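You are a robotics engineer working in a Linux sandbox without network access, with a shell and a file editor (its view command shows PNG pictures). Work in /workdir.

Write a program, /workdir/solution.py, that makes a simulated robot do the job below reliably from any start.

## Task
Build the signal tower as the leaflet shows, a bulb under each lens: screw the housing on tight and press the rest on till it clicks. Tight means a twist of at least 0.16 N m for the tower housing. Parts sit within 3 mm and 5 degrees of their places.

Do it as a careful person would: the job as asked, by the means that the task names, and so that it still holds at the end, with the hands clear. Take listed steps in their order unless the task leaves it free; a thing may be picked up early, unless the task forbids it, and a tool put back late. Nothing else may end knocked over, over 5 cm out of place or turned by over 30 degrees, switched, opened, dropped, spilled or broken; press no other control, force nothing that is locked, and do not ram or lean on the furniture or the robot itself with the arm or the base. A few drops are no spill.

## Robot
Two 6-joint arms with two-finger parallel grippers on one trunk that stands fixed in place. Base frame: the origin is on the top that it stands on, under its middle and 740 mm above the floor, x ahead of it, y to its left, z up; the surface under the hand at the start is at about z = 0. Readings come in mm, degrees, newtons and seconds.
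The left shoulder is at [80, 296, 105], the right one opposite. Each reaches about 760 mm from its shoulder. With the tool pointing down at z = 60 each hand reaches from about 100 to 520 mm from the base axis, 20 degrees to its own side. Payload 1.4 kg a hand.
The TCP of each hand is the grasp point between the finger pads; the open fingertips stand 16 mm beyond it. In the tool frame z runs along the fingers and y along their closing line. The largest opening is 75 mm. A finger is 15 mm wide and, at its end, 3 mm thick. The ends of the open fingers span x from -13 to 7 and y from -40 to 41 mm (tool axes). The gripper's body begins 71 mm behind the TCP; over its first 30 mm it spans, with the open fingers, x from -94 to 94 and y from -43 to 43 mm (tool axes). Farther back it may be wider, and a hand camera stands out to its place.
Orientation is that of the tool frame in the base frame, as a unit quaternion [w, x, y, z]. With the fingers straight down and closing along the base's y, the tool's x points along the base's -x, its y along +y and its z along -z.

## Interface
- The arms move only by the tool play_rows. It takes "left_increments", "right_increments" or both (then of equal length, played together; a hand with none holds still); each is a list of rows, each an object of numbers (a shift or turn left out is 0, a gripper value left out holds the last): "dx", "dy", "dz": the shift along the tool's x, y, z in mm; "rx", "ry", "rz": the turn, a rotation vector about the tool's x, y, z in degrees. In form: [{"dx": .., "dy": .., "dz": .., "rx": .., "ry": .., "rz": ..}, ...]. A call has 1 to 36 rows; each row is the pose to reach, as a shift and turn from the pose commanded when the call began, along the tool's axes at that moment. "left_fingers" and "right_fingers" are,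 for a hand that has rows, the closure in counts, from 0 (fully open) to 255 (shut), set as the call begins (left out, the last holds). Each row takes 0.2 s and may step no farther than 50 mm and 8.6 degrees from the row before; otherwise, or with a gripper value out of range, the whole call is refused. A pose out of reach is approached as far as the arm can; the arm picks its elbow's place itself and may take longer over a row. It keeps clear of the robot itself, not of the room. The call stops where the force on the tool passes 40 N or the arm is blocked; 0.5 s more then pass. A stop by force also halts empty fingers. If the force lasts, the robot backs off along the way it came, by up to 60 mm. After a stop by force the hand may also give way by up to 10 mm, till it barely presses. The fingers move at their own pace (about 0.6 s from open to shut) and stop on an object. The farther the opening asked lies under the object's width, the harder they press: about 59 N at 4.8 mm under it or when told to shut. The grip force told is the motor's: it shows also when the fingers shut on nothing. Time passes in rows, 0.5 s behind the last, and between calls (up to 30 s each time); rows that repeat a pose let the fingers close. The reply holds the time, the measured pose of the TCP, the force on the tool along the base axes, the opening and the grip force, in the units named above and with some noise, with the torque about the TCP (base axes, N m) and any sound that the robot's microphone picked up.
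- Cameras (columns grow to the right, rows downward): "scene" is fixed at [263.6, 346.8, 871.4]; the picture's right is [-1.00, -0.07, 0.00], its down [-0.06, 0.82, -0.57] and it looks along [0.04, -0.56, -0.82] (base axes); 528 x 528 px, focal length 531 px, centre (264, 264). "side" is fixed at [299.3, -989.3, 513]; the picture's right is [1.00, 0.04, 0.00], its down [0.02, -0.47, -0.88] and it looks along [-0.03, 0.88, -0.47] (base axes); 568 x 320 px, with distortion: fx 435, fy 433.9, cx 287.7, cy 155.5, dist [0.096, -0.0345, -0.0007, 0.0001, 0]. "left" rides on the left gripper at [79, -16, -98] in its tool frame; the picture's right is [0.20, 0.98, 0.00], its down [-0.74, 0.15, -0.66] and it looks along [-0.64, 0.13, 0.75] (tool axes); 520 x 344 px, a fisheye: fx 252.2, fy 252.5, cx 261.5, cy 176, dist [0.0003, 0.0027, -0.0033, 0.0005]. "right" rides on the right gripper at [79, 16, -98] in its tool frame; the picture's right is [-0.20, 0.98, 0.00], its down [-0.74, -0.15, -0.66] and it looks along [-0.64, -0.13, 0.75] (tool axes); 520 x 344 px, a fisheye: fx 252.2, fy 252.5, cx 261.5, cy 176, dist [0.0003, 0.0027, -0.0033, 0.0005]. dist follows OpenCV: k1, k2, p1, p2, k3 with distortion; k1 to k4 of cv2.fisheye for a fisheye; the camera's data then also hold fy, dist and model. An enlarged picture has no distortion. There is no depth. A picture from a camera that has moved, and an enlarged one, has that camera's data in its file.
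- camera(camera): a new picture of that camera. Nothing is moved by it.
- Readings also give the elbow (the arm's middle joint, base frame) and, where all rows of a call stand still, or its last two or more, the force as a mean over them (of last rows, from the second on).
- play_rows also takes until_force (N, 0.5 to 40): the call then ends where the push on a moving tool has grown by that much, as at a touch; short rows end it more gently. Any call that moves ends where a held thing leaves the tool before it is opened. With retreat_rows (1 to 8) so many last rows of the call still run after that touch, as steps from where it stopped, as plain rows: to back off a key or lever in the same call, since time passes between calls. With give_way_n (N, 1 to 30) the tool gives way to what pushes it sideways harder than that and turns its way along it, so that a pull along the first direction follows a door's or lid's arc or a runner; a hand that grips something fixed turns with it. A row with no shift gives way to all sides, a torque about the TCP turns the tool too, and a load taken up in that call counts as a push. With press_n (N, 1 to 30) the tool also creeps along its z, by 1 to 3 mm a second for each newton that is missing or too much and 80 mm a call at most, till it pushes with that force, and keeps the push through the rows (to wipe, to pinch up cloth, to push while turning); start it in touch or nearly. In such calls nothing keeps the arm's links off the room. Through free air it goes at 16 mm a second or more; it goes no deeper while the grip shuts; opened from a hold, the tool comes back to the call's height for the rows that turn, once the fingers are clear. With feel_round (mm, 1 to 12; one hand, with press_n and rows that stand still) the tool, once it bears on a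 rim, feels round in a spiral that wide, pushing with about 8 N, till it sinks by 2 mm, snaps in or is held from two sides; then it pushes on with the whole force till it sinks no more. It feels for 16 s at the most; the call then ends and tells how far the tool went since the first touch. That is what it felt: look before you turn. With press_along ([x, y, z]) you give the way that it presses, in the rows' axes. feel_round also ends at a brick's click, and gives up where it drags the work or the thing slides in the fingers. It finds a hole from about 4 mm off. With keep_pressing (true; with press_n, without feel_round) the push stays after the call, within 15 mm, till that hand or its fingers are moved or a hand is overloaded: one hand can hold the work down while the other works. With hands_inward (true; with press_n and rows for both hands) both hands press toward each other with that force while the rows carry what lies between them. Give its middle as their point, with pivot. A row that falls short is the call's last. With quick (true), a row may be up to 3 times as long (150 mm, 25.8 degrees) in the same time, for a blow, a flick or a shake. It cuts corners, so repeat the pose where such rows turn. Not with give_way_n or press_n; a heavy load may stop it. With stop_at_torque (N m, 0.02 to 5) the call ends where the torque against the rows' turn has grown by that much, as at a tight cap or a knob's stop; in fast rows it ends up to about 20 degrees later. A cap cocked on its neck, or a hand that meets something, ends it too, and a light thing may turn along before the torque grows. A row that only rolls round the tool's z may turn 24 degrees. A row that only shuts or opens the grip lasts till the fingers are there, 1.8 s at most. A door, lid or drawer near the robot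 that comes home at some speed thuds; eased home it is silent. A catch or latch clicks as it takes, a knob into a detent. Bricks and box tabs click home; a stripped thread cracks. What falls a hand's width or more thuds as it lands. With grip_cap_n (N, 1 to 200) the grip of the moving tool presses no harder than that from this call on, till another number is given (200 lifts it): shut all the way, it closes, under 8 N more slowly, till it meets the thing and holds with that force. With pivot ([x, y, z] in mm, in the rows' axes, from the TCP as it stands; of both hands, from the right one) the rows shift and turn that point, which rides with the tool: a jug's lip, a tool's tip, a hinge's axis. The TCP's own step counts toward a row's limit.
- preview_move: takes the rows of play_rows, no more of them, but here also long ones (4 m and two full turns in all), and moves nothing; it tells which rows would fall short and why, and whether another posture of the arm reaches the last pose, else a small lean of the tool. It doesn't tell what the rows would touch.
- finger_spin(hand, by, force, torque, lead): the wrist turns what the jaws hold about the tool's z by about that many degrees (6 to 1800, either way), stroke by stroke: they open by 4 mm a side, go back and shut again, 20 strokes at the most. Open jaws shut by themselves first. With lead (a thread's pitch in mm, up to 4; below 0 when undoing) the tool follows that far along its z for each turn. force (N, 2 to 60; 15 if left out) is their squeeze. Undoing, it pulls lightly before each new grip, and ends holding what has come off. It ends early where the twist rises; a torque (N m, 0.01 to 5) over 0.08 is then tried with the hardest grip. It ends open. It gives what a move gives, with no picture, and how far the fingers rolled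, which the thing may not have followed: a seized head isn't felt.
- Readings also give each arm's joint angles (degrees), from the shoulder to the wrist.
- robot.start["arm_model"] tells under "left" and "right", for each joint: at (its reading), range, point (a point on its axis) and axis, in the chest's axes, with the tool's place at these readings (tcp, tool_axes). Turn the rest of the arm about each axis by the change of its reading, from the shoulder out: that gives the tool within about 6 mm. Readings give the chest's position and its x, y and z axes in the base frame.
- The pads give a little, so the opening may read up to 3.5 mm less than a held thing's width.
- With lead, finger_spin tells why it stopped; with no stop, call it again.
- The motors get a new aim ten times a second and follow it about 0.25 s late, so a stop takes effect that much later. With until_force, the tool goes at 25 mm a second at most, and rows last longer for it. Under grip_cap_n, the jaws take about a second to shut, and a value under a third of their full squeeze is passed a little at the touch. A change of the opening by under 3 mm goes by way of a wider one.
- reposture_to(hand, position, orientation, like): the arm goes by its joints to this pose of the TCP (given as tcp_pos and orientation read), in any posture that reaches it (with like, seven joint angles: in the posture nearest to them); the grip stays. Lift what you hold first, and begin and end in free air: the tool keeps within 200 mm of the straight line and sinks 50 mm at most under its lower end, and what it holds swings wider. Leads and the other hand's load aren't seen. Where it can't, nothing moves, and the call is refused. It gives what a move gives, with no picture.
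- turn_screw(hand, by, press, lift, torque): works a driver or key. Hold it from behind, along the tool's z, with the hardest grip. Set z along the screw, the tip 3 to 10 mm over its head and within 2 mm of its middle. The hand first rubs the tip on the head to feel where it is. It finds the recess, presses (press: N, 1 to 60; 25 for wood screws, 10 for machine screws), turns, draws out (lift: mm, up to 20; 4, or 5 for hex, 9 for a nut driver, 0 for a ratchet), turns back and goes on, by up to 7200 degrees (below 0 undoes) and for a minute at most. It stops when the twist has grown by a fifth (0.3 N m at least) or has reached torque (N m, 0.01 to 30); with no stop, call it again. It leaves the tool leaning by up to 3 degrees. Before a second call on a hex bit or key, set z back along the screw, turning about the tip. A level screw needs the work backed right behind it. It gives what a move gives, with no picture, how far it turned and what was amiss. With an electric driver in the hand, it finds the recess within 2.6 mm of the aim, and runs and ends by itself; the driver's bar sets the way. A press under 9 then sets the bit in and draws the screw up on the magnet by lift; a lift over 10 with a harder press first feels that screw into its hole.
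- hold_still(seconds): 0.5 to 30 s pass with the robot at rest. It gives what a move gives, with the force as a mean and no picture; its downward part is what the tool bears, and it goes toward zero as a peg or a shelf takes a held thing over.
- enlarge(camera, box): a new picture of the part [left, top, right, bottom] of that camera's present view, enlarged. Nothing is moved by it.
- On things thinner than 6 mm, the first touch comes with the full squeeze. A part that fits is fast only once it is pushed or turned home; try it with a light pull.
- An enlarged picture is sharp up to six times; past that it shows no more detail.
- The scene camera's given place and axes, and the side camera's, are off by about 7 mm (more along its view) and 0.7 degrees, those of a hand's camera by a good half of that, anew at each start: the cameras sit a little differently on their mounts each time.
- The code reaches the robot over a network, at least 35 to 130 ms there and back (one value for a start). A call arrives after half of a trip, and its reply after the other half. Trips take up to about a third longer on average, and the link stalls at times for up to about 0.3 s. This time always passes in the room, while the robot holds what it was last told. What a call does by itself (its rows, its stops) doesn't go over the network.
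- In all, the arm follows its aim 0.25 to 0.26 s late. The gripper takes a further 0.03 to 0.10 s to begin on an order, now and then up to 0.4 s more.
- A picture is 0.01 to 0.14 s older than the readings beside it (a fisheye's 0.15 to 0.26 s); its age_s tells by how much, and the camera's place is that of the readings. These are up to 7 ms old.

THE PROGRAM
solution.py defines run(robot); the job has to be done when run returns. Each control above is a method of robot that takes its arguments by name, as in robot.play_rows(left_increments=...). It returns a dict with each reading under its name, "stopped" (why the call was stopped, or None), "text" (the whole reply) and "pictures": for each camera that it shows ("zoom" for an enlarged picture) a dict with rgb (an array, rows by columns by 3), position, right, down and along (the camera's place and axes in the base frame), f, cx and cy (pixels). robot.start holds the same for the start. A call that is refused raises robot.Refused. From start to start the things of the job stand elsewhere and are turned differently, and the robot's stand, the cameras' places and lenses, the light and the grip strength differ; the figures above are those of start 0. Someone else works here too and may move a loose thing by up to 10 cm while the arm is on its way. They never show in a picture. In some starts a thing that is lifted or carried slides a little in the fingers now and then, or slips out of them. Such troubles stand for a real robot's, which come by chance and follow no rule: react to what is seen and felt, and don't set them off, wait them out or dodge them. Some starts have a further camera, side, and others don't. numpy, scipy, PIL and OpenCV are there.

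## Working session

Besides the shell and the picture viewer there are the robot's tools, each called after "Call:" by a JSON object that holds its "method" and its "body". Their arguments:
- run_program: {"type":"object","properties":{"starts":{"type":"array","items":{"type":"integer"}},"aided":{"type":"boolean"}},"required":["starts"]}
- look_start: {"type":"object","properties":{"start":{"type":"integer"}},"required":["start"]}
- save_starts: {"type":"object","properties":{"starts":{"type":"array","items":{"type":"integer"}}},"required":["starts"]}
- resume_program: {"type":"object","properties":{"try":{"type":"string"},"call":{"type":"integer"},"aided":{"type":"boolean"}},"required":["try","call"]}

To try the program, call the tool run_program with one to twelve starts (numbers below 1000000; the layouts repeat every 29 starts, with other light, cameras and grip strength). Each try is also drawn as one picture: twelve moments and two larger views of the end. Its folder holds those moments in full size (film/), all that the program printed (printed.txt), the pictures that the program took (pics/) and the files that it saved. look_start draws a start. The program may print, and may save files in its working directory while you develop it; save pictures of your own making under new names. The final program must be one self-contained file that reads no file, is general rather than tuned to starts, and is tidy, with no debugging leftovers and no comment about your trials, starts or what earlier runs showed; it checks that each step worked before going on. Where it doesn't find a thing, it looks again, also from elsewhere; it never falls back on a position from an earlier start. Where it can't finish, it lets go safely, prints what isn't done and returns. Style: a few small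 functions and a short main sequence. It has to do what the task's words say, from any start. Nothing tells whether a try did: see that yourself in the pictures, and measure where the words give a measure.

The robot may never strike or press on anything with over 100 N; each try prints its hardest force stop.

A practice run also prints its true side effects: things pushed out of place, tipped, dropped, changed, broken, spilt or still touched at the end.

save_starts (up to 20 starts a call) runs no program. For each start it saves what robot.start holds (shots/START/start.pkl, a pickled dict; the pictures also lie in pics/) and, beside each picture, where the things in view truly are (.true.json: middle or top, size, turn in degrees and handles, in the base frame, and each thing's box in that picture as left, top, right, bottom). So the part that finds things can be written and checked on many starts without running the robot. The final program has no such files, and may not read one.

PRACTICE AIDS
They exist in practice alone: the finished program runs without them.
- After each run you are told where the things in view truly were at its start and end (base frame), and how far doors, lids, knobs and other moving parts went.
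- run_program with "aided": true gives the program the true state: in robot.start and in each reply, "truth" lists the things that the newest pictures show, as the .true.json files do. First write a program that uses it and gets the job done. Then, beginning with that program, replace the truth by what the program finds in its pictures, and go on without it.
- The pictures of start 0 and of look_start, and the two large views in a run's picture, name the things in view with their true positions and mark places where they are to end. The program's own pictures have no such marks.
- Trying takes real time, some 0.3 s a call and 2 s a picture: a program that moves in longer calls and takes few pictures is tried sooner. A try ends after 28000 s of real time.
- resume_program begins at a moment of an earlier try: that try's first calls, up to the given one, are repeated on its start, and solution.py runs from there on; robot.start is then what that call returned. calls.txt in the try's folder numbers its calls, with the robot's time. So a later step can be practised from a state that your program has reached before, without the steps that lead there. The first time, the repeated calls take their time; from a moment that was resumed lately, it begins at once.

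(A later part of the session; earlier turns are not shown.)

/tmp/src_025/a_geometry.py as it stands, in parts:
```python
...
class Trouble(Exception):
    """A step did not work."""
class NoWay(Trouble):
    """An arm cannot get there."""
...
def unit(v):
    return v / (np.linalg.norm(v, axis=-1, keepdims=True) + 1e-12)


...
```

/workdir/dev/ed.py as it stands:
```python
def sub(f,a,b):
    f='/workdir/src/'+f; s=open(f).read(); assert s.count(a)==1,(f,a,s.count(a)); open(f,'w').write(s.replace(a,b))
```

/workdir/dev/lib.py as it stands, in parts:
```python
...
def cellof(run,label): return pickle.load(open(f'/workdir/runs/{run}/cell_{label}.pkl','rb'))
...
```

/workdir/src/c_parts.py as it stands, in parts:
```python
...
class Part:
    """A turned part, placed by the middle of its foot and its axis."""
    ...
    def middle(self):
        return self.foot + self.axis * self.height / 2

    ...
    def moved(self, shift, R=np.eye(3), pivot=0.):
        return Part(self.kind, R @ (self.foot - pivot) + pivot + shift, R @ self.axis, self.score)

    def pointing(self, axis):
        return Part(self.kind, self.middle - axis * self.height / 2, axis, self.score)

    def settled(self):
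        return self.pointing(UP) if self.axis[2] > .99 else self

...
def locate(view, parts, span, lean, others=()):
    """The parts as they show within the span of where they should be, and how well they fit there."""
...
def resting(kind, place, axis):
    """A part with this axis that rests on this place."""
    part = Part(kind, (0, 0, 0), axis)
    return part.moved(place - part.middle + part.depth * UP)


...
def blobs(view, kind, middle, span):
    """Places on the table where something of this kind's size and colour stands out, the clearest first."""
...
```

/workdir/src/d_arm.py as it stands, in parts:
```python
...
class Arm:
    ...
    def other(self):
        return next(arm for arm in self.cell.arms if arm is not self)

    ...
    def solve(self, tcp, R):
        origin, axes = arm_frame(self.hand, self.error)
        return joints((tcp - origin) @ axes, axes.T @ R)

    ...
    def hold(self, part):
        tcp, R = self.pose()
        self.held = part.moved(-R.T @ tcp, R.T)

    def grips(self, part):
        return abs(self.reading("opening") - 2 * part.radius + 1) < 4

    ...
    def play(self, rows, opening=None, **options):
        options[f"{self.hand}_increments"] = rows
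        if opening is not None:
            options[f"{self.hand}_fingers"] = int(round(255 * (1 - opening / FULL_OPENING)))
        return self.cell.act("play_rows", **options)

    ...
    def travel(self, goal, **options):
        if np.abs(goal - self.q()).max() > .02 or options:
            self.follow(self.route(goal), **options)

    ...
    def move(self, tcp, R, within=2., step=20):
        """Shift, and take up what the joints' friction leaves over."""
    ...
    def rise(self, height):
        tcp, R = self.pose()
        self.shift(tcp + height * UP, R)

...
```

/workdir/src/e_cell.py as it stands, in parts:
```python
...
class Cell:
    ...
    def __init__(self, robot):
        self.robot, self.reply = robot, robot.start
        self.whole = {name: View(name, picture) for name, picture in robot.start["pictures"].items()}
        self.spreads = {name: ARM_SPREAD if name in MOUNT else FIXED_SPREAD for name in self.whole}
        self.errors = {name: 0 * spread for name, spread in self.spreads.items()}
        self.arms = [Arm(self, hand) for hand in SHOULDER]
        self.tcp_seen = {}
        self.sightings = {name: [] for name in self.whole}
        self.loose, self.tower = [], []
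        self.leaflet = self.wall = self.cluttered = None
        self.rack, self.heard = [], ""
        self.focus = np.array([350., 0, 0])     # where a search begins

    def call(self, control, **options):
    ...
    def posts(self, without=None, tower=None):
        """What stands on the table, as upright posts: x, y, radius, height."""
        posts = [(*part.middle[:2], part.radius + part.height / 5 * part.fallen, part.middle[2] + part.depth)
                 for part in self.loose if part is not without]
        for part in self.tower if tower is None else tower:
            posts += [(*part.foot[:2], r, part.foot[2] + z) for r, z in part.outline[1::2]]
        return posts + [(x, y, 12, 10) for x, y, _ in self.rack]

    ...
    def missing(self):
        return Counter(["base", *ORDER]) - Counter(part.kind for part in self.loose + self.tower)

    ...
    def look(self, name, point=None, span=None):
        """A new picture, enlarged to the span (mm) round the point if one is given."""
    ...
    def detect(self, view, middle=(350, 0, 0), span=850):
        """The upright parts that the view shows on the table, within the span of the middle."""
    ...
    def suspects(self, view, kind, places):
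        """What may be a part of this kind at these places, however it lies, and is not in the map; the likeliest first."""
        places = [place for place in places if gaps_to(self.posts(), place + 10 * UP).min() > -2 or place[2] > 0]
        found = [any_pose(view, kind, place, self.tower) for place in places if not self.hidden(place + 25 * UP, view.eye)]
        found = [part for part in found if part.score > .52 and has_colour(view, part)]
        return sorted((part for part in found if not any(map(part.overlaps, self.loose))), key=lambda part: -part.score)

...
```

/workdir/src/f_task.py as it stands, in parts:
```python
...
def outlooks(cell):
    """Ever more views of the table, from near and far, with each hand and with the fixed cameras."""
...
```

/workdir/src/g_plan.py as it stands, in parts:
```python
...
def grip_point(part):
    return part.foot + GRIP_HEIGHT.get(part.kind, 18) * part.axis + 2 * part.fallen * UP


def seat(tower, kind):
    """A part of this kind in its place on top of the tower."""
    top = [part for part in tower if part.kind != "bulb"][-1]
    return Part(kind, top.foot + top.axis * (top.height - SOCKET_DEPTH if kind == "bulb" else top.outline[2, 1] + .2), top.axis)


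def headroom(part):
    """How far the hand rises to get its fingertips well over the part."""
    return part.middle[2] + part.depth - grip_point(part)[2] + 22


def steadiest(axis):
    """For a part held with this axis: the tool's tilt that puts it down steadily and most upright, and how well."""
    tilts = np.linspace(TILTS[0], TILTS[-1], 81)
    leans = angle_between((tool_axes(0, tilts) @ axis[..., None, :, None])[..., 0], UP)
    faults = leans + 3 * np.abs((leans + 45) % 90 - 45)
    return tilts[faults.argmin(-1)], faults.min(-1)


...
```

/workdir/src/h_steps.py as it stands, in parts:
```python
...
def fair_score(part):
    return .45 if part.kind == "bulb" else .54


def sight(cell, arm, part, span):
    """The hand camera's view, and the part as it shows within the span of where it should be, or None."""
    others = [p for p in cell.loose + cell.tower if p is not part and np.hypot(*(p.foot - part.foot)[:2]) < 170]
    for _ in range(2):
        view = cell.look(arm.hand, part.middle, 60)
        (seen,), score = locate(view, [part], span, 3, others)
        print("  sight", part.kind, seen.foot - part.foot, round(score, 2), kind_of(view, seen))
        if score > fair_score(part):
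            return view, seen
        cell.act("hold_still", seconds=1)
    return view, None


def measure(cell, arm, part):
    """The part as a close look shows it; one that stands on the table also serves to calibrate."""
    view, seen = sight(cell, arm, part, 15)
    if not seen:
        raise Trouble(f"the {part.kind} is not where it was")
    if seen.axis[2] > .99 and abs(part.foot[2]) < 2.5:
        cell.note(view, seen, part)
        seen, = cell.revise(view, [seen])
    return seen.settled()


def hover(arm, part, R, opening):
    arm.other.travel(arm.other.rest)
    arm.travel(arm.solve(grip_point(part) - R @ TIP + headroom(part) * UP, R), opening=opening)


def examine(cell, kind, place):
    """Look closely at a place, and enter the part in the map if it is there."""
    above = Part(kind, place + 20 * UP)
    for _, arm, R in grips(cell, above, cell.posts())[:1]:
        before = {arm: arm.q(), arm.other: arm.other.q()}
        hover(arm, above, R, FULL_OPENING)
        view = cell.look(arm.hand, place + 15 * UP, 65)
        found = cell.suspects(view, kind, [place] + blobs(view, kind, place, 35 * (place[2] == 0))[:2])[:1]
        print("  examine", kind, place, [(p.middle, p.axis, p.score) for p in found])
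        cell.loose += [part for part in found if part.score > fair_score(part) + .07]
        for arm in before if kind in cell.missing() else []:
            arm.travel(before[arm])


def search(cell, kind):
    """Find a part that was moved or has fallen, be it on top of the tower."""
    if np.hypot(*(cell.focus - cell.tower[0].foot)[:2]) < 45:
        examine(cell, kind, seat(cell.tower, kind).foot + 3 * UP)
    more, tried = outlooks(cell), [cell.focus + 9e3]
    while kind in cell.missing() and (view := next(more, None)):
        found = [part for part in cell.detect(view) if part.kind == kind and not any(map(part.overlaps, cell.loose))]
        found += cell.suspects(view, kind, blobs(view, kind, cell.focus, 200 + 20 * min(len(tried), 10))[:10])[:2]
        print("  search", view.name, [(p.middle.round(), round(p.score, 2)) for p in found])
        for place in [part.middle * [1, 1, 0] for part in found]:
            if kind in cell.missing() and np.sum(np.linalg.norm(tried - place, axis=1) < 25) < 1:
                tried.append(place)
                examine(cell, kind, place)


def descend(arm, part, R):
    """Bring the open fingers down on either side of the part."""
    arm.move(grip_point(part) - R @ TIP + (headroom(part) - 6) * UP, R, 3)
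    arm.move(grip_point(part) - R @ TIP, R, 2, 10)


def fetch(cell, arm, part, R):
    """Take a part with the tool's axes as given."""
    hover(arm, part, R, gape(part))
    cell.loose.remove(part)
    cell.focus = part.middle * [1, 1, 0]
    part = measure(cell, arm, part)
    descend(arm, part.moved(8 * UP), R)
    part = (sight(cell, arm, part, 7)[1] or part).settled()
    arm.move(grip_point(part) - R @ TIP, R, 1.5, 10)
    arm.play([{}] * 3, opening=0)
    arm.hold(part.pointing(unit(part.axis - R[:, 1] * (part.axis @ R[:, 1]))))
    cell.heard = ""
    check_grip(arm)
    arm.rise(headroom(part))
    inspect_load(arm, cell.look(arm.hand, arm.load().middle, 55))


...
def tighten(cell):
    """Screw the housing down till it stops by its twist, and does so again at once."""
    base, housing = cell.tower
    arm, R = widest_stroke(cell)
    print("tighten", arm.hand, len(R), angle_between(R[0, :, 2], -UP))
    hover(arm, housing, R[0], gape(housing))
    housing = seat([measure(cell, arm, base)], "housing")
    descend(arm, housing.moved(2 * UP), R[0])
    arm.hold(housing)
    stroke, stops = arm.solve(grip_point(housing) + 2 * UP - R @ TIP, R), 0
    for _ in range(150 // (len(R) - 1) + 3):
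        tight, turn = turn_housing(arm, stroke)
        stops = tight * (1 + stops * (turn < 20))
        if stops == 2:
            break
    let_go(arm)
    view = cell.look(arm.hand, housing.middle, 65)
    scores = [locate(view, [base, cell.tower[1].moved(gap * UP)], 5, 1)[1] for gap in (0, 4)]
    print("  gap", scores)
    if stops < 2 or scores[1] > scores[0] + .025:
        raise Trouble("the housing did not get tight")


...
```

```bash
cd /workdir/dev; python3 - <<'E'
from ed import sub
sub('h_steps.py','''    others = [p for p in cell.loose + cell.tower if p is not part and np.hypot(*(p.foot - part.foot)[:2]) < 170]
''','''    others = [p for p in cell.loose + cell.tower if 25 * (p.kind == part.kind) <= np.hypot(*(p.foot - part.foot)[:2]) < 170]
''')
sub('h_steps.py','''    if not seen:
        raise Trouble(f"the {part.kind} is not where it was")
''','''    if not seen:
        cell.loose = [p for p in cell.loose if p is not part]
        raise Trouble(f"the {part.kind} is not where it was")
''')
s=open('/workdir/src/h_steps.py').read()
a=s.index('def examine('); b=s.index('def descend(')
s=s[:a]+'''def examine(cell, kind, place, choice=0):
    """Look closely at a place, and enter the part in the map if it is there; tells whether it was."""
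    above = Part(kind, place + 20 * UP)
    for _, arm, R in grips(cell, above, cell.posts())[choice:][:1]:
        before = {arm: arm.q(), arm.other: arm.other.q()}
        hover(arm, above, R, FULL_OPENING)
        view = cell.look(arm.hand, place + 15 * UP, 65)
        found = cell.suspects(view, kind, [place] + blobs(view, kind, place, 35 * (place[2] == 0))[:2])
        print("  examine", kind, place, [(p.middle, p.axis, p.score) for p in found])
        if found and found[0].score > fair_score(found[0]) + .07:
            cell.loose.append(found[0] if place[2] else resting(kind, found[0].middle * [1, 1, 0], found[0].axis))
            return True
        for arm in before:
            arm.travel(before[arm])
    return False


def search(cell, kind):
    """Find a part that was moved or has fallen, be it on top of the tower."""
    if np.hypot(*(cell.focus - cell.tower[0].foot)[:2]) < 45 and examine(cell, kind, seat(cell.tower, kind).foot + 3 * UP):
        return
    tried = []
    for count, view in enumerate(outlooks(cell)):
        found = [part for part in cell.detect(view) if part.kind == kind and not any(map(part.overlaps, cell.loose))]
        found = found or cell.suspects(view, kind, blobs(view, kind, cell.focus, min(200 + 20 * count, 400))[:10])[:2]
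        print("  search", view.name, [(p.middle.round(), round(p.score, 2)) for p in found])
        for place in [part.middle * [1, 1, 0] for part in found]:
            tries = sum(np.linalg.norm(place - old) < 25 for old in tried)
            tried.append(place)
            if tries < 2 and examine(cell, kind, place, 3 * tries):
                return
    raise NoWay(f"a {kind} was not found")


'''+s[b:]
open('/workdir/src/h_steps.py','w').write(s)
sub('h_steps.py','''            search(cell, kind)
        if kind in cell.missing():
            raise NoWay(f"a {kind} was not found")
''','''            search(cell, kind)
''')
sub('h_steps.py','''    cell.loose.remove(part)
    cell.focus = part.middle * [1, 1, 0]
    part = measure(cell, arm, part)
    descend(arm, part.moved(8 * UP), R)
    part = (sight(cell, arm, part, 7)[1] or part).settled()
    arm.move(grip_point(part) - R @ TIP, R, 1.5, 10)
    arm.play([{}] * 3, opening=0)
    arm.hold(part.pointing(unit(part.axis - R[:, 1] * (part.axis @ R[:, 1]))))
''','''    cell.focus = part.middle * [1, 1, 0]
    seen = measure(cell, arm, part)
    descend(arm, seen.moved(8 * UP), R)
    seen = (sight(cell, arm, seen, 7)[1] or seen).settled()
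    arm.move(grip_point(seen) - R @ TIP, R, 1.5, 10)
    arm.play([{}] * 3, opening=0)
    arm.hold(seen.pointing(unit(seen.axis - R[:, 1] * (seen.axis @ R[:, 1]))))
    cell.loose.remove(part)
''')
sub('h_steps.py','''    arm.rise(headroom(part))
    inspect_load''','''    arm.rise(headroom(seen))
    inspect_load''')
sub('h_steps.py','''        stops = tight * (1 + stops * (turn < 20))
''','''        cell.screwed += turn
        stops = tight * (1 + stops * (turn < 20))
''')
sub('h_steps.py','''    view = cell.look(arm.hand, housing.middle, 65)
    scores = [locate(view, [base, cell.tower[1].moved(gap * UP)], 5, 1)[1] for gap in (0, 4)]
    print("  gap", scores)
    if stops < 2 or scores[1] > scores[0] + .025:
        raise Trouble("the housing did not get tight")
''','''    if stops < 2 or cell.screwed < 360:
        raise Trouble("the housing did not run down its thread and get tight")
''')
sub('e_cell.py','''        self.rack, self.heard = [], ""
''','''        self.rack, self.heard = [], ""
        self.screwed = 0.                       # degrees that the housing has been turned
''')
E
cat > t56.py <<'E'
from lib import *
import sys
NM={'tower housing':'housing','led bulb':'bulb','tower cap':'cap','buzzer':'buzzer','lens':'green'}
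for run,s in (('026_start0',0),('026_start4',4),('026_start6',6),('026_start10',10)):
    cell=cellof(run,'00')
    for p in cell.loose:
        if min(np.linalg.norm((p.foot-x)[:2]) for x in SHOULDER.values())<150 or p.foot[0]<60:
            w=grips(cell,p,cell.posts(p))
            print(s,p.kind,p.foot[:2].round(),[(round(m),a.hand[0],round(np.degrees(steadiest(R[2])[0])),round(np.degrees(a.solve(grip_point(p)-R@TIP,R)[5]))) for m,a,R in w[:5]])
E
python3 t56.py
```

```text
0 red [ 145. -228.] [(-8, 'l', 50, 33), (-8, 'l', 42, 58), (-13, 'r', -20, 14), (-14, 'r', -10, 23), (-14, 'l', 35, 47)]
4 cap [  10. -125.] [(-9, 'l', 35, 34), (-10, 'r', 0, 74), (-10, 'r', 8, 71), (-10, 'l', 42, 71), (-10, 'r', -10, 65)]
4 bulb [ 170. -278.] [(-11, 'r', -20, 26), (-15, 'r', -10, 31), (-18, 'r', 0, 38), (-22, 'r', -30, -32)]
6 buzzer [155. 238.] [(-8, 'r', 42, -60), (-13, 'l', -30, -10), (-13, 'r', 50, -24), (-14, 'l', -20, -17), (-15, 'l', -10, -26)]
10 housing [154. 209.] [(-6, 'l', -10, -29), (-6, 'l', 0, -27), (-7, 'r', 50, -8), (-7, 'r', 35, -62), (-7, 'r', 42, -18)]
10 bulb [193. 333.] [(-7, 'l', 0, -34), (-8, 'l', -10, -28), (-9, 'l', -20, -18), (-9, 'l', 8, -48), (-9, 'l', 15, -55)]
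10 bulb [149. 346.] [(-19, 'l', -30, -15), (-19, 'l', -20, -23), (-19, 'l', -10, -33)]
10 bulb [122. 406.] [(-7, 'l', -10, 39), (-8, 'l', 0, 40), (-9, 'l', -20, -19), (-11, 'l', -30, -12), (-15, 'l', 8, 38)]
```

Call:
{"method": "run_program", "body": {"starts": [4,10,12,13,15,16,17,18,19,20,21,22], "aided": true}}

```text
start 4: the program ran to its end; ended at 758 s after 351 calls; force stops 0; side effects: none; picture: runs/027_start4/film.png
truly, at the start (base frame, mm): tower housing middle [409.0, -519.0, 21.0], turned 149.0 degrees; led bulb middle [196.0, -363.0, 13.0], turned 0.0 degrees; lens middle [592.0, -330.0, 21.0], turned 104.0 degrees; led bulb middle [447.0, -275.0, 13.0], turned -141.0 degrees; lens middle [395.0, -83.0, 21.0], turned 49.0 degrees; led bulb middle [169.0, -275.0, 13.0], turned -18.0 degrees; lens middle [384.0, -381.0, 21.0], turned 69.0 degrees; led bulb middle [246.0, -315.0, 13.0], turned -8.0 degrees; lens middle [267.0, -16.0, 21.0], turned -144.0 degrees; buzzer middle [299.0, -267.0, 16.0], turned -30.0 degrees; tower cap middle [10.0, -123.0, 10.0], turned 69.0 degrees; leaflet middle [577.0, -12.0, 133.0], turned -50.0 degrees
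truly, at the end (base frame, mm): tower housing middle [354.0, -212.0, 29.0], turned -156.0 degrees; led bulb middle [354.0, -212.0, 124.0], turned 99.0 degrees; lens middle [354.0, -212.0, 63.0], turned 122.0 degrees; led bulb middle [354.0, -212.0, 56.0], turned -121.0 degrees; lens middle [354.0, -212.0, 97.0], turned 39.0 degrees; led bulb middle [354.0, -212.0, 158.0], turned 51.0 degrees; lens middle [354.0, -212.0, 131.0], turned 120.0 degrees; led bulb middle [354.0, -212.0, 90.0], turned 52.0 degrees; lens middle [354.0, -212.0, 166.0], turned 176.0 degrees; buzzer middle [354.0, -212.0, 195.0], turned -60.0 degrees; tower cap middle [354.0, -212.0, 213.0], turned -31.0 degrees
trouble: the right arm was stopped: stopped in row 7 (right hand): the held thing left the tool; the commanded pose is now the measured one
The tower is built. [1385s cpu 227]

start 10: the program ran to its end; ended at 1523 s after 435 calls; force stops 0; side effects: none; picture: runs/027_start10/film.png
truly, at the start (base frame, mm): tower housing middle [154.0, 209.0, 21.0], turned 76.0 degrees; led bulb middle [192.0, 334.0, 13.0], turned -101.0 degrees; lens middle [203.0, 101.0, 21.0], turned -73.0 degrees; led bulb middle [149.0, 346.0, 13.0], turned 160.0 degrees; lens middle [402.0, 266.0, 21.0], turned -38.0 degrees; led bulb middle [215.0, 227.0, 13.0], turned -153.0 degrees; lens middle [120.0, -14.0, 21.0], turned -128.0 degrees; led bulb middle [121.0, 408.0, 13.0], turned -105.0 degrees; lens middle [263.0, 714.0, 21.0], turned -145.0 degrees; buzzer middle [377.0, 353.0, 16.0], turned 24.0 degrees; tower cap middle [392.0, 444.0, 10.0], turned -106.0 degrees; leaflet middle [593.0, 239.0, 133.0], turned -94.0 degrees
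truly, at the end (base frame, mm): tower housing middle [300.0, 300.0, 29.0], turned 96.0 degrees; led bulb middle [300.0, 300.0, 90.0], turned -161.0 degrees; lens middle [300.0, 300.0, 63.0], turned 17.0 degrees; led bulb middle [300.0, 300.0, 124.0], turned 52.0 degrees; lens middle [300.0, 300.0, 97.0], turned -28.0 degrees; led bulb middle [300.0, 300.0, 56.0], turned -152.0 degrees; lens middle [300.0, 300.0, 131.0], turned -8.0 degrees; led bulb middle [148.0, 350.0, 13.0], turned -107.0 degrees; lens middle [263.0, 714.0, 21.0], turned -145.0 degrees; buzzer middle [377.0, 353.0, 16.0], turned 24.0 degrees; tower cap middle [392.0, 444.0, 10.0], turned -106.0 degrees; leaflet middle [593.0, 239.0, 133.0], turned -94.0 degrees
trouble: the bulb is not where it was
trouble: the left arm has no clear way
trouble: a bulb was not found
Not done: bulb, red, buzzer, cap (it failed again and again). [2192s cpu 616]

start 12: the program ran to its end; ended at 568 s after 250 calls; force stops 0; side effects: none; picture: runs/027_start12/film.png
truly, at the start (base frame, mm): tower housing middle [136.0, -41.0, 21.0], turned 65.0 degrees; led bulb middle [245.0, -313.0, 13.0], turned -52.0 degrees; lens middle [223.0, -432.0, 21.0], turned 83.0 degrees; led bulb middle [415.0, 112.0, 13.0], turned -67.0 degrees; lens middle [379.0, -148.0, 21.0], turned -75.0 degrees; led bulb middle [383.0, 40.0, 13.0], turned 122.0 degrees; lens middle [363.0, -575.0, 21.0], turned 96.0 degrees; led bulb middle [250.0, -276.0, 13.0], turned 12.0 degrees; lens middle [337.0, 226.0, 21.0], turned -132.0 degrees; buzzer middle [328.0, -320.0, 16.0], turned -91.0 degrees; tower cap middle [159.0, 120.0, 10.0], turned 58.0 degrees; leaflet middle [584.0, -124.0, 133.0], turned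 -82.0 degrees
truly, at the end (base frame, mm): tower housing middle [300.0, -200.0, 29.0], turned 10.0 degrees; led bulb middle [300.0, -200.0, 90.0], turned 8.0 degrees; lens middle [300.0, -200.0, 63.0], turned 163.0 degrees; led bulb middle [300.0, -200.0, 158.0], turned -97.0 degrees; lens middle [300.0, -200.0, 97.0], turned -65.0 degrees; led bulb middle [300.0, -200.0, 124.0], turned 92.0 degrees; lens middle [300.0, -200.0, 131.0], turned 156.0 degrees; led bulb middle [300.0, -200.0, 56.0], turned -39.0 degrees; lens middle [300.0, -200.0, 166.0], turned -172.0 degrees; buzzer middle [300.0, -200.0, 195.0], turned -71.0 degrees; tower cap middle [300.0, -200.0, 213.0], turned -2.0 degrees
The tower is built. [1131s cpu 152]

start 13: the program ran to its end; ended at 784 s after 331 calls; force stops 0; side effects: none; picture: runs/027_start13/film.png
truly, at the start (base frame, mm): tower housing middle [138.0, 185.0, 21.0], turned 3.0 degrees; led bulb middle [332.0, 448.0, 13.0], turned 146.0 degrees; lens middle [270.0, 168.0, 21.0], turned -33.0 degrees; led bulb middle [363.0, 290.0, 13.0], turned 76.0 degrees; lens middle [581.0, 375.0, 21.0], turned 44.0 degrees; led bulb middle [260.0, 423.0, 13.0], turned -24.0 degrees; lens middle [188.0, -104.0, 21.0], turned -152.0 degrees; led bulb middle [164.0, 42.0, 13.0], turned 88.0 degrees; lens middle [673.0, 334.0, 21.0], turned 103.0 degrees; buzzer middle [499.0, 196.0, 16.0], turned 85.0 degrees; tower cap middle [584.0, 613.0, 10.0], turned -93.0 degrees; leaflet middle [516.0, -37.0, 133.0], turned -135.0 degrees
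truly, at the end (base frame, mm): tower housing middle [354.0, 212.0, 29.0], turned -34.0 degrees; led bulb middle [354.0, 212.0, 124.0], turned 96.0 degrees; lens middle [354.0, 212.0, 63.0], turned -44.0 degrees; led bulb middle [354.0, 212.0, 56.0], turned 36.0 degrees; lens middle [354.0, 212.0, 97.0], turned 24.0 degrees; led bulb middle [354.0, 212.0, 90.0], turned -85.0 degrees; lens middle [354.0, 212.0, 131.0], turned -91.0 degrees; led bulb middle [354.0, 212.0, 158.0], turned 139.0 degrees; lens middle [354.0, 212.0, 166.0], turned 21.0 degrees; buzzer middle [354.0, 212.0, 195.0], turned 105.0 degrees; tower cap middle [354.0, 212.0, 213.0], turned -144.0 degrees; leaflet middle [516.0, -37.0, 133.0], turned -135.0 degrees
trouble: the right arm was stopped: stopped in row 9 (right hand): the held thing left the tool; the commanded pose is now the measured one
trouble: the left arm was stopped: stopped in row 9 (left hand): the held thing left the tool; the commanded pose is now the measured one
The tower is built. [1368s cpu 189]

start 15: the program ran to its end; ended at 710 s after 323 calls; force stops 0; side effects: none; picture: runs/027_start15/film.png
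truly, at the start (base frame, mm): tower housing middle [360.0, -255.0, 21.0], turned 175.0 degrees; led bulb middle [398.0, 48.0, 13.0], turned 113.0 degrees; lens middle [238.0, -240.0, 21.0], turned 42.0 degrees; led bulb middle [336.0, 195.0, 13.0], turned -102.0 degrees; lens middle [257.0, 256.0, 21.0], turned 33.0 degrees; led bulb middle [392.0, 7.0, 13.0], turned 20.0 degrees; lens middle [205.0, -325.0, 21.0], turned -162.0 degrees; led bulb middle [146.0, -151.0, 13.0], turned -15.0 degrees; lens middle [191.0, 166.0, 21.0], turned 17.0 degrees; buzzer middle [363.0, -416.0, 16.0], turned 114.0 degrees; tower cap middle [413.0, 207.0, 10.0], turned -27.0 degrees; leaflet middle [561.0, -157.0, 133.0], turned -90.0 degrees
truly, at the end (base frame, mm): tower housing middle [300.0, -100.0, 29.0], turned -151.0 degrees; led bulb middle [300.0, -100.0, 124.0], turned 93.0 degrees; lens middle [300.0, -100.0, 63.0], turned 52.0 degrees; lens middle [300.0, -100.0, 97.0], turned -37.0 degrees; led bulb middle [300.0, -100.0, 56.0], turned -10.0 degrees; lens middle [300.0, -100.0, 131.0], turned -62.0 degrees; led bulb middle [300.0, -100.0, 90.0], turned -5.0 degrees; lens middle [300.0, -100.0, 166.0], turned -42.0 degrees; buzzer middle [300.0, -100.0, 195.0], turned 174.0 degrees; tower cap middle [300.0, -100.0, 213.0], turned -55.0 degrees
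trouble: the cap is not where it was
The tower is built. [1309s cpu 198]

start 16: the program ran to its end; ended at 661 s after 296 calls; force stops 0; side effects: none; picture: runs/027_start16/film.png
truly, at the start (base frame, mm): tower housing middle [104.0, 40.0, 21.0], turned 123.0 degrees; led bulb middle [509.0, 196.0, 13.0], turned -27.0 degrees; lens middle [203.0, 160.0, 21.0], turned 136.0 degrees; led bulb middle [432.0, 130.0, 13.0], turned -79.0 degrees; lens middle [441.0, 221.0, 21.0], turned -14.0 degrees; led bulb middle [583.0, 354.0, 13.0], turned -136.0 degrees; lens middle [313.0, 103.0, 21.0], turned 42.0 degrees; led bulb middle [630.0, 273.0, 13.0], turned -168.0 degrees; lens middle [506.0, 299.0, 21.0], turned 97.0 degrees; buzzer middle [156.0, 263.0, 16.0], turned -43.0 degrees; tower cap middle [474.0, 535.0, 10.0], turned 138.0 degrees; leaflet middle [535.0, 4.0, 133.0], turned -131.0 degrees
truly, at the end (base frame, mm): tower housing middle [354.0, 212.0, 29.0], turned 143.0 degrees; led bulb middle [354.0, 212.0, 90.0], turned -134.0 degrees; lens middle [354.0, 212.0, 63.0], turned 126.0 degrees; led bulb middle [354.0, 212.0, 56.0], turned -68.0 degrees; lens middle [354.0, 212.0, 97.0], turned -54.0 degrees; lens middle [354.0, 212.0, 131.0], turned 72.0 degrees; led bulb middle [354.0, 212.0, 158.0], turned -168.0 degrees; lens middle [354.0, 212.0, 166.0], turned 77.0 degrees; buzzer middle [354.0, 212.0, 195.0], turned -103.0 degrees; tower cap middle [354.0, 212.0, 213.0], turned 88.0 degrees; leaflet middle [535.0, 4.0, 133.0], turned -131.0 degrees
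trouble: the left hand does not get to its place
trouble: the bulb is not where it was
The tower is built. [1265s cpu 178]

start 17: the program ran to its end; ended at 572 s after 279 calls; force stops 0; side effects: none; picture: runs/027_start17/film.png
truly, at the start (base frame, mm): tower housing middle [199.0, 93.0, 21.0], turned -121.0 degrees; led bulb middle [554.0, 228.0, 13.0], turned -19.0 degrees; lens middle [326.0, 300.0, 21.0], turned -139.0 degrees; led bulb middle [228.0, 193.0, 13.0], turned 163.0 degrees; lens middle [245.0, 419.0, 21.0], turned -158.0 degrees; led bulb middle [601.0, 477.0, 13.0], turned -163.0 degrees; lens middle [186.0, -14.0, 21.0], turned -50.0 degrees; led bulb middle [413.0, 579.0, 13.0], turned -24.0 degrees; lens middle [495.0, 199.0, 21.0], turned -16.0 degrees; buzzer middle [407.0, 95.0, 16.0], turned -158.0 degrees; tower cap middle [618.0, 399.0, 10.0], turned -103.0 degrees; leaflet middle [594.0, 30.0, 133.0], turned -133.0 degrees
truly, at the end (base frame, mm): tower housing middle [354.0, 212.0, 29.0], turned -87.0 degrees; led bulb middle [354.0, 212.0, 90.0], turned -39.0 degrees; lens middle [354.0, 212.0, 63.0], turned -129.0 degrees; led bulb middle [354.0, 212.0, 56.0], turned 143.0 degrees; lens middle [354.0, 212.0, 97.0], turned 133.0 degrees; led bulb middle [354.0, 212.0, 124.0], turned 177.0 degrees; lens middle [354.0, 212.0, 131.0], turned 10.0 degrees; led bulb middle [354.0, 212.0, 158.0], turned -73.0 degrees; lens middle [354.0, 212.0, 166.0], turned -56.0 degrees; buzzer middle [354.0, 212.0, 195.0], turned -148.0 degrees; tower cap middle [354.0, 212.0, 213.0], turned -133.0 degrees
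The tower is built. [1114s cpu 140]

start 18: the program ran to its end; ended at 614 s after 277 calls; force stops 0; side effects: none; picture: runs/027_start18/film.png
truly, at the start (base frame, mm): tower housing middle [272.0, 104.0, 21.0], turned -33.0 degrees; led bulb middle [255.0, 222.0, 13.0], turned -149.0 degrees; lens middle [180.0, 9.0, 21.0], turned -148.0 degrees; led bulb middle [436.0, 264.0, 13.0], turned -145.0 degrees; lens middle [608.0, 401.0, 21.0], turned 82.0 degrees; led bulb middle [446.0, 209.0, 13.0], turned -104.0 degrees; lens middle [308.0, 329.0, 21.0], turned -116.0 degrees; led bulb middle [197.0, 302.0, 13.0], turned -29.0 degrees; lens middle [588.0, 529.0, 21.0], turned -125.0 degrees; buzzer middle [417.0, 126.0, 16.0], turned 83.0 degrees; tower cap middle [344.0, 469.0, 10.0], turned -86.0 degrees; leaflet middle [569.0, 44.0, 133.0], turned -136.0 degrees
truly, at the end (base frame, mm): tower housing middle [354.0, 212.0, 29.0], turned -2.0 degrees; led bulb middle [354.0, 212.0, 124.0], turned -168.0 degrees; lens middle [354.0, 212.0, 63.0], turned -89.0 degrees; led bulb middle [354.0, 212.0, 90.0], turned -154.0 degrees; lens middle [354.0, 212.0, 97.0], turned 62.0 degrees; led bulb middle [354.0, 212.0, 56.0], turned -94.0 degrees; lens middle [354.0, 212.0, 131.0], turned -146.0 degrees; led bulb middle [354.0, 212.0, 158.0], turned -99.0 degrees; lens middle [354.0, 212.0, 166.0], turned -165.0 degrees; buzzer middle [354.0, 212.0, 195.0], turned 73.0 degrees; tower cap middle [354.0, 212.0, 213.0], turned -136.0 degrees; leaflet middle [569.0, 44.0, 133.0], turned -136.0 degrees
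trouble: the blue is not where it was
The tower is built. [1176s cpu 152]

start 19: the program ran to its end; ended at 611 s after 274 calls; force stops 0; side effects: none; picture: runs/027_start19/film.png
truly, at the start (base frame, mm): tower housing middle [189.0, 136.0, 21.0], turned -79.0 degrees; led bulb middle [642.0, 411.0, 13.0], turned 132.0 degrees; lens middle [234.0, -2.0, 21.0], turned -89.0 degrees; led bulb middle [307.0, 288.0, 13.0], turned -179.0 degrees; lens middle [452.0, 222.0, 21.0], turned 138.0 degrees; led bulb middle [368.0, 459.0, 13.0], turned -150.0 degrees; lens middle [123.0, -102.0, 21.0], turned 45.0 degrees; led bulb middle [365.0, 398.0, 13.0], turned -146.0 degrees; lens middle [489.0, 293.0, 21.0], turned -65.0 degrees; buzzer middle [357.0, 105.0, 16.0], turned -78.0 degrees; tower cap middle [235.0, 350.0, 10.0], turned 27.0 degrees; leaflet middle [503.0, -41.0, 133.0], turned -142.0 degrees
truly, at the end (base frame, mm): tower housing middle [354.0, 212.0, 29.0], turned -79.0 degrees; led bulb middle [354.0, 212.0, 158.0], turned 103.0 degrees; lens middle [354.0, 212.0, 63.0], turned -26.0 degrees; led bulb middle [354.0, 212.0, 56.0], turned 160.0 degrees; lens middle [354.0, 212.0, 97.0], turned 88.0 degrees; led bulb middle [354.0, 212.0, 124.0], turned 150.0 degrees; lens middle [354.0, 212.0, 131.0], turned 135.0 degrees; lens middle [354.0, 212.0, 166.0], turned -76.0 degrees; buzzer middle [354.0, 212.0, 195.0], turned -57.0 degrees; tower cap middle [354.0, 212.0, 213.0], turned -43.0 degrees; leaflet middle [503.0, -41.0, 133.0], turned -142.0 degrees
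trouble: the blue is not where it was
The tower is built. [1139s cpu 144]

start 20: the program ran to its end; ended at 635 s after 270 calls; force stops 0; side effects: none; picture: runs/027_start20/film.png
truly, at the start (base frame, mm): tower housing middle [231.0, -387.0, 21.0], turned 162.0 degrees; led bulb middle [198.0, -145.0, 13.0], turned 132.0 degrees; lens middle [188.0, -211.0, 21.0], turned -25.0 degrees; led bulb middle [314.0, 94.0, 13.0], turned 64.0 degrees; lens middle [311.0, 244.0, 21.0], turned -111.0 degrees; led bulb middle [349.0, -180.0, 13.0], turned 144.0 degrees; lens middle [269.0, -196.0, 21.0], turned -173.0 degrees; led bulb middle [396.0, -237.0, 13.0], turned -32.0 degrees; lens middle [137.0, -131.0, 21.0], turned 76.0 degrees; buzzer middle [410.0, -453.0, 16.0], turned -120.0 degrees; tower cap middle [344.0, -27.0, 10.0], turned 157.0 degrees; leaflet middle [591.0, -22.0, 133.0], turned -94.0 degrees
truly, at the end (base frame, mm): tower housing middle [300.0, -100.0, 29.0], turned -95.0 degrees; led bulb middle [300.0, -100.0, 90.0], turned 151.0 degrees; lens middle [300.0, -100.0, 63.0], turned -35.0 degrees; led bulb middle [300.0, -100.0, 158.0], turned 53.0 degrees; lens middle [300.0, -100.0, 97.0], turned -161.0 degrees; lens middle [300.0, -100.0, 131.0], turned 166.0 degrees; lens middle [300.0, -100.0, 166.0], turned 97.0 degrees; buzzer middle [300.0, -100.0, 195.0], turned -60.0 degrees; tower cap middle [300.0, -100.0, 213.0], turned -163.0 degrees
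The tower is built. [1166s cpu 139]

start 21: the program ran to its end; ended at 668 s after 292 calls; force stops 0; side effects: none; picture: runs/027_start21/film.png
truly, at the start (base frame, mm): tower housing middle [149.0, 225.0, 21.0], turned -137.0 degrees; led bulb middle [398.0, 106.0, 13.0], turned -149.0 degrees; lens middle [118.0, 96.0, 21.0], turned 38.0 degrees; led bulb middle [218.0, 166.0, 13.0], turned -14.0 degrees; lens middle [361.0, 463.0, 21.0], turned 119.0 degrees; led bulb middle [241.0, 339.0, 13.0], turned 118.0 degrees; lens middle [289.0, 217.0, 21.0], turned -112.0 degrees; led bulb middle [299.0, 26.0, 13.0], turned 128.0 degrees; lens middle [638.0, 432.0, 21.0], turned 170.0 degrees; buzzer middle [127.0, -57.0, 16.0], turned -178.0 degrees; tower cap middle [516.0, 312.0, 10.0], turned -123.0 degrees; leaflet middle [526.0, -43.0, 133.0], turned -134.0 degrees
truly, at the end (base frame, mm): tower housing middle [283.0, 141.0, 29.0], turned -176.0 degrees; led bulb middle [283.0, 141.0, 124.0], turned -139.0 degrees; lens middle [283.0, 141.0, 63.0], turned 18.0 degrees; led bulb middle [283.0, 141.0, 56.0], turned -46.0 degrees; lens middle [283.0, 141.0, 97.0], turned 49.0 degrees; led bulb middle [283.0, 141.0, 158.0], turned 28.0 degrees; lens middle [283.0, 141.0, 131.0], turned -61.0 degrees; led bulb middle [283.0, 141.0, 90.0], turned 147.0 degrees; lens middle [283.0, 141.0, 166.0], turned 128.0 degrees; buzzer middle [283.0, 141.0, 195.0], turned -138.0 degrees; tower cap middle [283.0, 141.0, 213.0], turned -163.0 degrees; leaflet middle [526.0, -43.0, 133.0], turned -134.0 degrees
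The tower is built. [1210s cpu 153]

start 22: the program ran to its end; ended at 593 s after 266 calls; force stops 0; side effects: none; picture: runs/027_start22/film.png
truly, at the start (base frame, mm): tower housing middle [349.0, 83.0, 21.0], turned -127.0 degrees; led bulb middle [403.0, 405.0, 13.0], turned 169.0 degrees; lens middle [177.0, -64.0, 21.0], turned 27.0 degrees; led bulb middle [510.0, 299.0, 13.0], turned -127.0 degrees; lens middle [657.0, 390.0, 21.0], turned -7.0 degrees; led bulb middle [511.0, 212.0, 13.0], turned -124.0 degrees; lens middle [250.0, 184.0, 21.0], turned 79.0 degrees; led bulb middle [514.0, 360.0, 13.0], turned -170.0 degrees; lens middle [441.0, 121.0, 21.0], turned -131.0 degrees; buzzer middle [234.0, 346.0, 16.0], turned 24.0 degrees; tower cap middle [425.0, 494.0, 10.0], turned 133.0 degrees; leaflet middle [605.0, 58.0, 133.0], turned -135.0 degrees
truly, at the end (base frame, mm): tower housing middle [354.0, 212.0, 29.0], turned -117.0 degrees; led bulb middle [354.0, 212.0, 124.0], turned 169.0 degrees; lens middle [354.0, 212.0, 63.0], turned 148.0 degrees; led bulb middle [354.0, 212.0, 90.0], turned -147.0 degrees; lens middle [354.0, 212.0, 97.0], turned -37.0 degrees; led bulb middle [354.0, 212.0, 56.0], turned -134.0 degrees; lens middle [354.0, 212.0, 131.0], turned 59.0 degrees; led bulb middle [354.0, 212.0, 158.0], turned -170.0 degrees; lens middle [354.0, 212.0, 166.0], turned -141.0 degrees; buzzer middle [354.0, 212.0, 195.0], turned -55.0 degrees; tower cap middle [354.0, 212.0, 213.0], turned 83.0 degrees
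trouble: the blue is not where it was
The tower is built. [1132s cpu 140]
```

```bash
cd /workdir/runs; for s in 10; do echo "#### $s"; sed -n '/== orange/,$p' 027_start$s/out.txt | grep -v -E "^  (stroke|tower|miss|pressed|snapped)|^checkpoint" | cut -c1-200 | uniq -c | cut -c5- | head -70; done; for s in 4 13 16; do echo "#### $s"; grep -B7 -A12 "^trouble" 027_start$s/out.txt | grep -v -E "^  (stroke|tower|miss|pressed|snapped)|^checkpoint" | cut -c1-170; done
```

```text
#### 10
  1 == orange t 967 call 193
  1 take orange [119.36 -16.02   0.  ] left 22.0 -4.5
  1   sight orange [-0.79  0.35  1.83] 0.85 orange
  1   sight orange [ 0.8  -0.66 -0.06] 0.73 orange
  1   held [ 6.82  0.62 27.72] [-0.37 -0.   -0.93] 0.78 48.8
  1   held [ 7.54  0.64 27.84] [-0.37  0.01 -0.93] 0.73 48.8
  1   held [ 7.58  0.66 27.72] [-0.37  0.01 -0.93] 0.73 48.8
  1   held [ 7.79  0.7  27.62] [-0.37  0.01 -0.93] 0.73 48.8
  1   held [ 7.21  0.29 27.76] [-0.37  0.01 -0.93] 0.74 48.8
  1   held [ 7.99  0.53 27.44] [-0.38  0.01 -0.93] 0.72 48.8
  1 == bulb t 1030 call 214
  1 ferry bulb [122.59 406.53   0.  ] [0. 0. 1.] [120. 480.   0.] left 0.0 0.0
  1   sight bulb [-2.05 -1.88 -7.37] 0.21 None
  1   sight bulb [-5.55 -3.4  -1.71] 0.2 None
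  1 trouble: the bulb is not where it was
  1 == bulb t 1052 call 220
  1   search left [(array([291., 524.,   9.]), np.float32(0.64))]
  1   examine bulb [291.1 524.3   0. ] []
  1   search left []
  1   search right []
  1   search scene [(array([148., 350.,  13.]), np.float32(0.75))]
  1   examine bulb [148.5  349.88   0.  ] []
  1   search scene [(array([148., 349.,  13.]), np.float32(0.78))]
  1   search scene [(array([148., 350.,  13.]), np.float32(0.76))]
  5   search scene []
  1   search side [(array([149., 348.,  13.]), np.float32(0.7))]
  1   search side []
  1   search side [(array([-72., 123.,   7.]), np.float32(0.7)), (array([-76., 170.,  11.]), np.float32(0.69))]
  1 trouble: the left arm has no clear way
  1 == bulb t 1228 call 247
  2   search left []
  1   search right []
  1   search scene [(array([148., 350.,  13.]), np.float32(0.76))]
  1   examine bulb [148.5  349.88   0.  ] []
  1   search scene [(array([148., 349.,  13.]), np.float32(0.74))]
  3   search scene []
  1   search scene [(array([148., 349.,  13.]), np.float32(0.77))]
  3   search scene []
  1   search side [(array([149., 348.,  13.]), np.float32(0.71))]
  1   search side [(array([340., 158.,   9.]), np.float32(0.58))]
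  1   examine bulb [339.69 157.6    0.  ] []
  1   search side [(array([-72., 125.,   6.]), np.float32(0.7)), (array([-76., 168.,  10.]), np.float32(0.67))]
  1   examine bulb [-72.06 124.94   0.  ] []
  1   examine bulb [-75.59 168.04   0.  ] []
  1   search side [(array([-73., 143.,   4.]), np.float32(0.72)), (array([-76., 168.,  10.]), np.float32(0.68))]
  1   examine bulb [-73.02 142.75   0.  ] []
  1   examine bulb [-75.58 168.48   0.  ] []
  1   search side [(array([149., 349.,  14.]), np.float32(0.7)), (array([343., 159.,  10.]), np.float32(0.61))]
  1   examine bulb [343.27 159.06   0.  ] []
  1   search side []
  1   search left [(array([291., 550.,  12.]), np.float32(0.53))]
  1   examine bulb [291.16 549.86   0.  ] []
  1   search left [(array([282., 545.,   7.]), np.float32(0.54))]
  1   examine bulb [282.43 544.81   0.  ] []
  1   search left [(array([149., 348.,  13.]), np.float32(0.88))]
  3   search left []
  1   search right [(array([-181.,  455.,   16.]), np.float32(0.54))]
  1   examine bulb [-180.53  454.71    0.  ] []
  1   search right [(array([147., 352.,  13.]), np.float32(0.74))]
  1   search right [(array([147., 351.,  13.]), np.float32(0.66))]
  1   search right []
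  1   search right [(array([-183.,  451.,   12.]), np.float32(0.53))]
  1   examine bulb [-183.22  451.41    0.  ] []
  1   search right [(array([299., 417.,   9.]), np.float32(0.65))]
  1   examine bulb [298.68 417.48   0.  ] []
  1   search right [(array([147., 351.,  13.]), np.float32(0.72))]
  1   search right []
  1   search right [(array([294., 415.,  13.]), np.float32(0.65))]
  1   examine bulb [294.08 415.38   0.  ] []
  6   search right []
#### 4
== orange t 1006 call 201
take orange [ 386.53 -384.08    0.  ] right 22.0 -3.0
  sight orange [-0.27  0.83 -0.13] 0.88 orange
  sight orange [ 0.06 -0.04 -0.28] 0.85 None
trouble: the right arm was stopped: stopped in row 7 (right hand): the held thing left the tool; the commanded pose is now the measured one
== orange t 1023 call 209
  search right [(array([ 385., -383.,   20.]), np.float32(0.82))]
  examine orange [ 385.38 -382.75    0.  ] [(array([ 386.94, -383.19,   20.31]), array([0., 0., 1.]), np.float32(0.8469467)), (array([ 386.94, -383.18,   20.31]), array([
take orange [ 386.94 -383.19    0.  ] right 28.0 -3.9
  sight orange [0.17 0.2  0.26] 0.8 orange
  sight orange [ 0.59 -0.55 -0.73] 0.79 None
  held [ 8.23  0.82 27.91] [-0.47  0.01 -0.88] 0.76 49.0
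  held [ 7.62  0.14 28.25] [-0.47  0.01 -0.88] 0.75 49.0
  held [ 8.02  0.59 28.26] [-0.47  0.01 -0.88] 0.76 49.0
#### 13
survey time 429 rack 88
== housing t 431 call 29
take housing [138.68 187.55   0.  ] right 35.0 -7.8
  sight housing [-2.26 -1.06  4.36] 0.83 housing
  sight housing [ 0.45  0.32 -0.08] 0.81 housing
  held [ 8.36 -1.13 27.25] [-0.56  0.02 -0.83] 0.79 49.0
trouble: the right arm was stopped: stopped in row 9 (right hand): the held thing left the tool; the commanded pose is now the measured one
== housing t 473 call 42
  search left [(array([188., 171.,  20.]), np.float32(0.88))]
  examine housing [187.88 170.62   0.  ] [(array([190.06, 170.81,  20.06]), array([0., 0., 1.]), np.float32(0.82445157))]
take housing [190.06 170.81   0.  ] left 15.0 -5.5
  sight housing [-0.01  0.94  0.51] 0.8 housing
  sight housing [-0.45 -0.27  0.11] 0.77 housing
  held [ 5.72 -0.18 28.58] [-0.25  0.01 -0.97] 0.7 48.6
  held [ 4.7  -0.11 28.8 ] [-0.24  0.01 -0.97] 0.71 48.6
  held [ 4.94 -0.06 29.06] [-0.24  0.01 -0.97] 0.72 48.6
--
== red t 1104 call 232
ferry red [675.33 337.6    0.  ] [0. 0. 1.] [600. 300.   0.] left 42.0 42.0
  sight red [-0.57 -2.6   0.11] 0.74 red
  sight red [ 0.84 -2.    0.65] 0.67 red
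trouble: the left arm was stopped: stopped in row 9 (left hand): the held thing left the tool; the commanded pose is now the measured one
== red t 1128 call 243
  search left [(array([671., 339.,  20.]), np.float32(0.76)), (array([463., 423.,  20.]), np.float32(0.47))]
  examine red [670.62 338.62   0.  ] [(array([673.49, 333.44,  20.39]), array([0., 0., 1.]), np.float32(0.8473192)), (array([678.42, 336.51,  11.46]), array([ 0.02,  0.01
ferry red [673.49 333.44   0.  ] [0. 0. 1.] [600. 300.   0.] left 42.0 42.0
  sight red [-0.44  0.59  0.29] 0.8 red
  sight red [0.63 1.87 1.54] 0.68 red
  held [13.6  -0.36 25.03] [-0.66  0.   -0.75] 0.76 49.0
  held [13.17 -0.14 25.31] [-0.66  0.01 -0.75] 0.72 49.0
take red [601.58 300.84   0.  ] left 28.0 -4.4
  sight red [-1.06 -2.19  0.22] 0.81 red
  sight red [ 0.5   0.64 -0.1 ] 0.81 red
  held [ 9.21 -0.43 28.32] [-0.47  0.   -0.88] 0.79 48.6
#### 16
map base(351,213|0.81) cap(471,534|0.96) red(505,301|0.93) gree(440,222|0.91) blue(203,160|0.96) oran(313,103|0.90) hous(104,39|0.84) buzz(155,265|0.82) bulb(508,197|0.79
survey time 329 rack 145
== housing t 341 call 16
take housing [104.48  38.99   0.  ] left 22.0 -4.9
  sight housing [ 0.65 -0.51  1.47] 0.77 housing
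  sight housing [-0.55  0.27 -0.11] 0.74 None
trouble: the left hand does not get to its place
== housing t 392 call 25
take housing [104.56  39.42   0.  ] left 15.0 -6.1
  sight housing [0.87 0.55 0.46] 0.71 None
  sight housing [ 0.81 -0.08 -0.02] 0.7 None
  held [ 5.1   0.72 28.01] [-0.26 -0.   -0.97] 0.74 48.5
  held [ 4.55  1.48 28.39] [-0.26 -0.01 -0.97] 0.73 48.5
  held [ 4.52  1.74 28.33] [-0.25 -0.01 -0.97] 0.73 48.5
  held [ 4.8   1.74 28.5 ] [-0.26 -0.01 -0.97] 0.72 48.5
--
== bulb t 713 call 107
take bulb [507.69 196.51   0.  ] left 22.0 -3.5
  sight bulb [  0.5  -14.87  11.99] 0.24 None
  sight bulb [ -5.1   -1.11 -13.03] 0.23 None
trouble: the bulb is not where it was
== bulb t 734 call 113
  search left [(array([449., 276.,  13.]), np.float32(0.71))]
  examine bulb [449.05 275.77   0.  ] [(array([450.68, 277.97,  15.24]), array([0., 0., 1.]), np.float32(0.6652263)), (array([450.63, 277.89,  15.33]), array([0., 0., 1.]
take bulb [450.68 277.97   0.  ] left 15.0 -8.1
  sight bulb [-0.75 -1.15  2.78] 0.71 bulb
  sight bulb [ 0.96  0.75 -1.16] 0.65 bulb
  held [ 4.09  1.93 30.46] [-0.25 -0.02 -0.97] 0.57 15.5
  held [ 4.25  1.84 31.36] [-0.25 -0.03 -0.97] 0.6 15.5
  held [ 3.94  2.09 31.3 ] [-0.25 -0.03 -0.97] 0.61 15.5
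```

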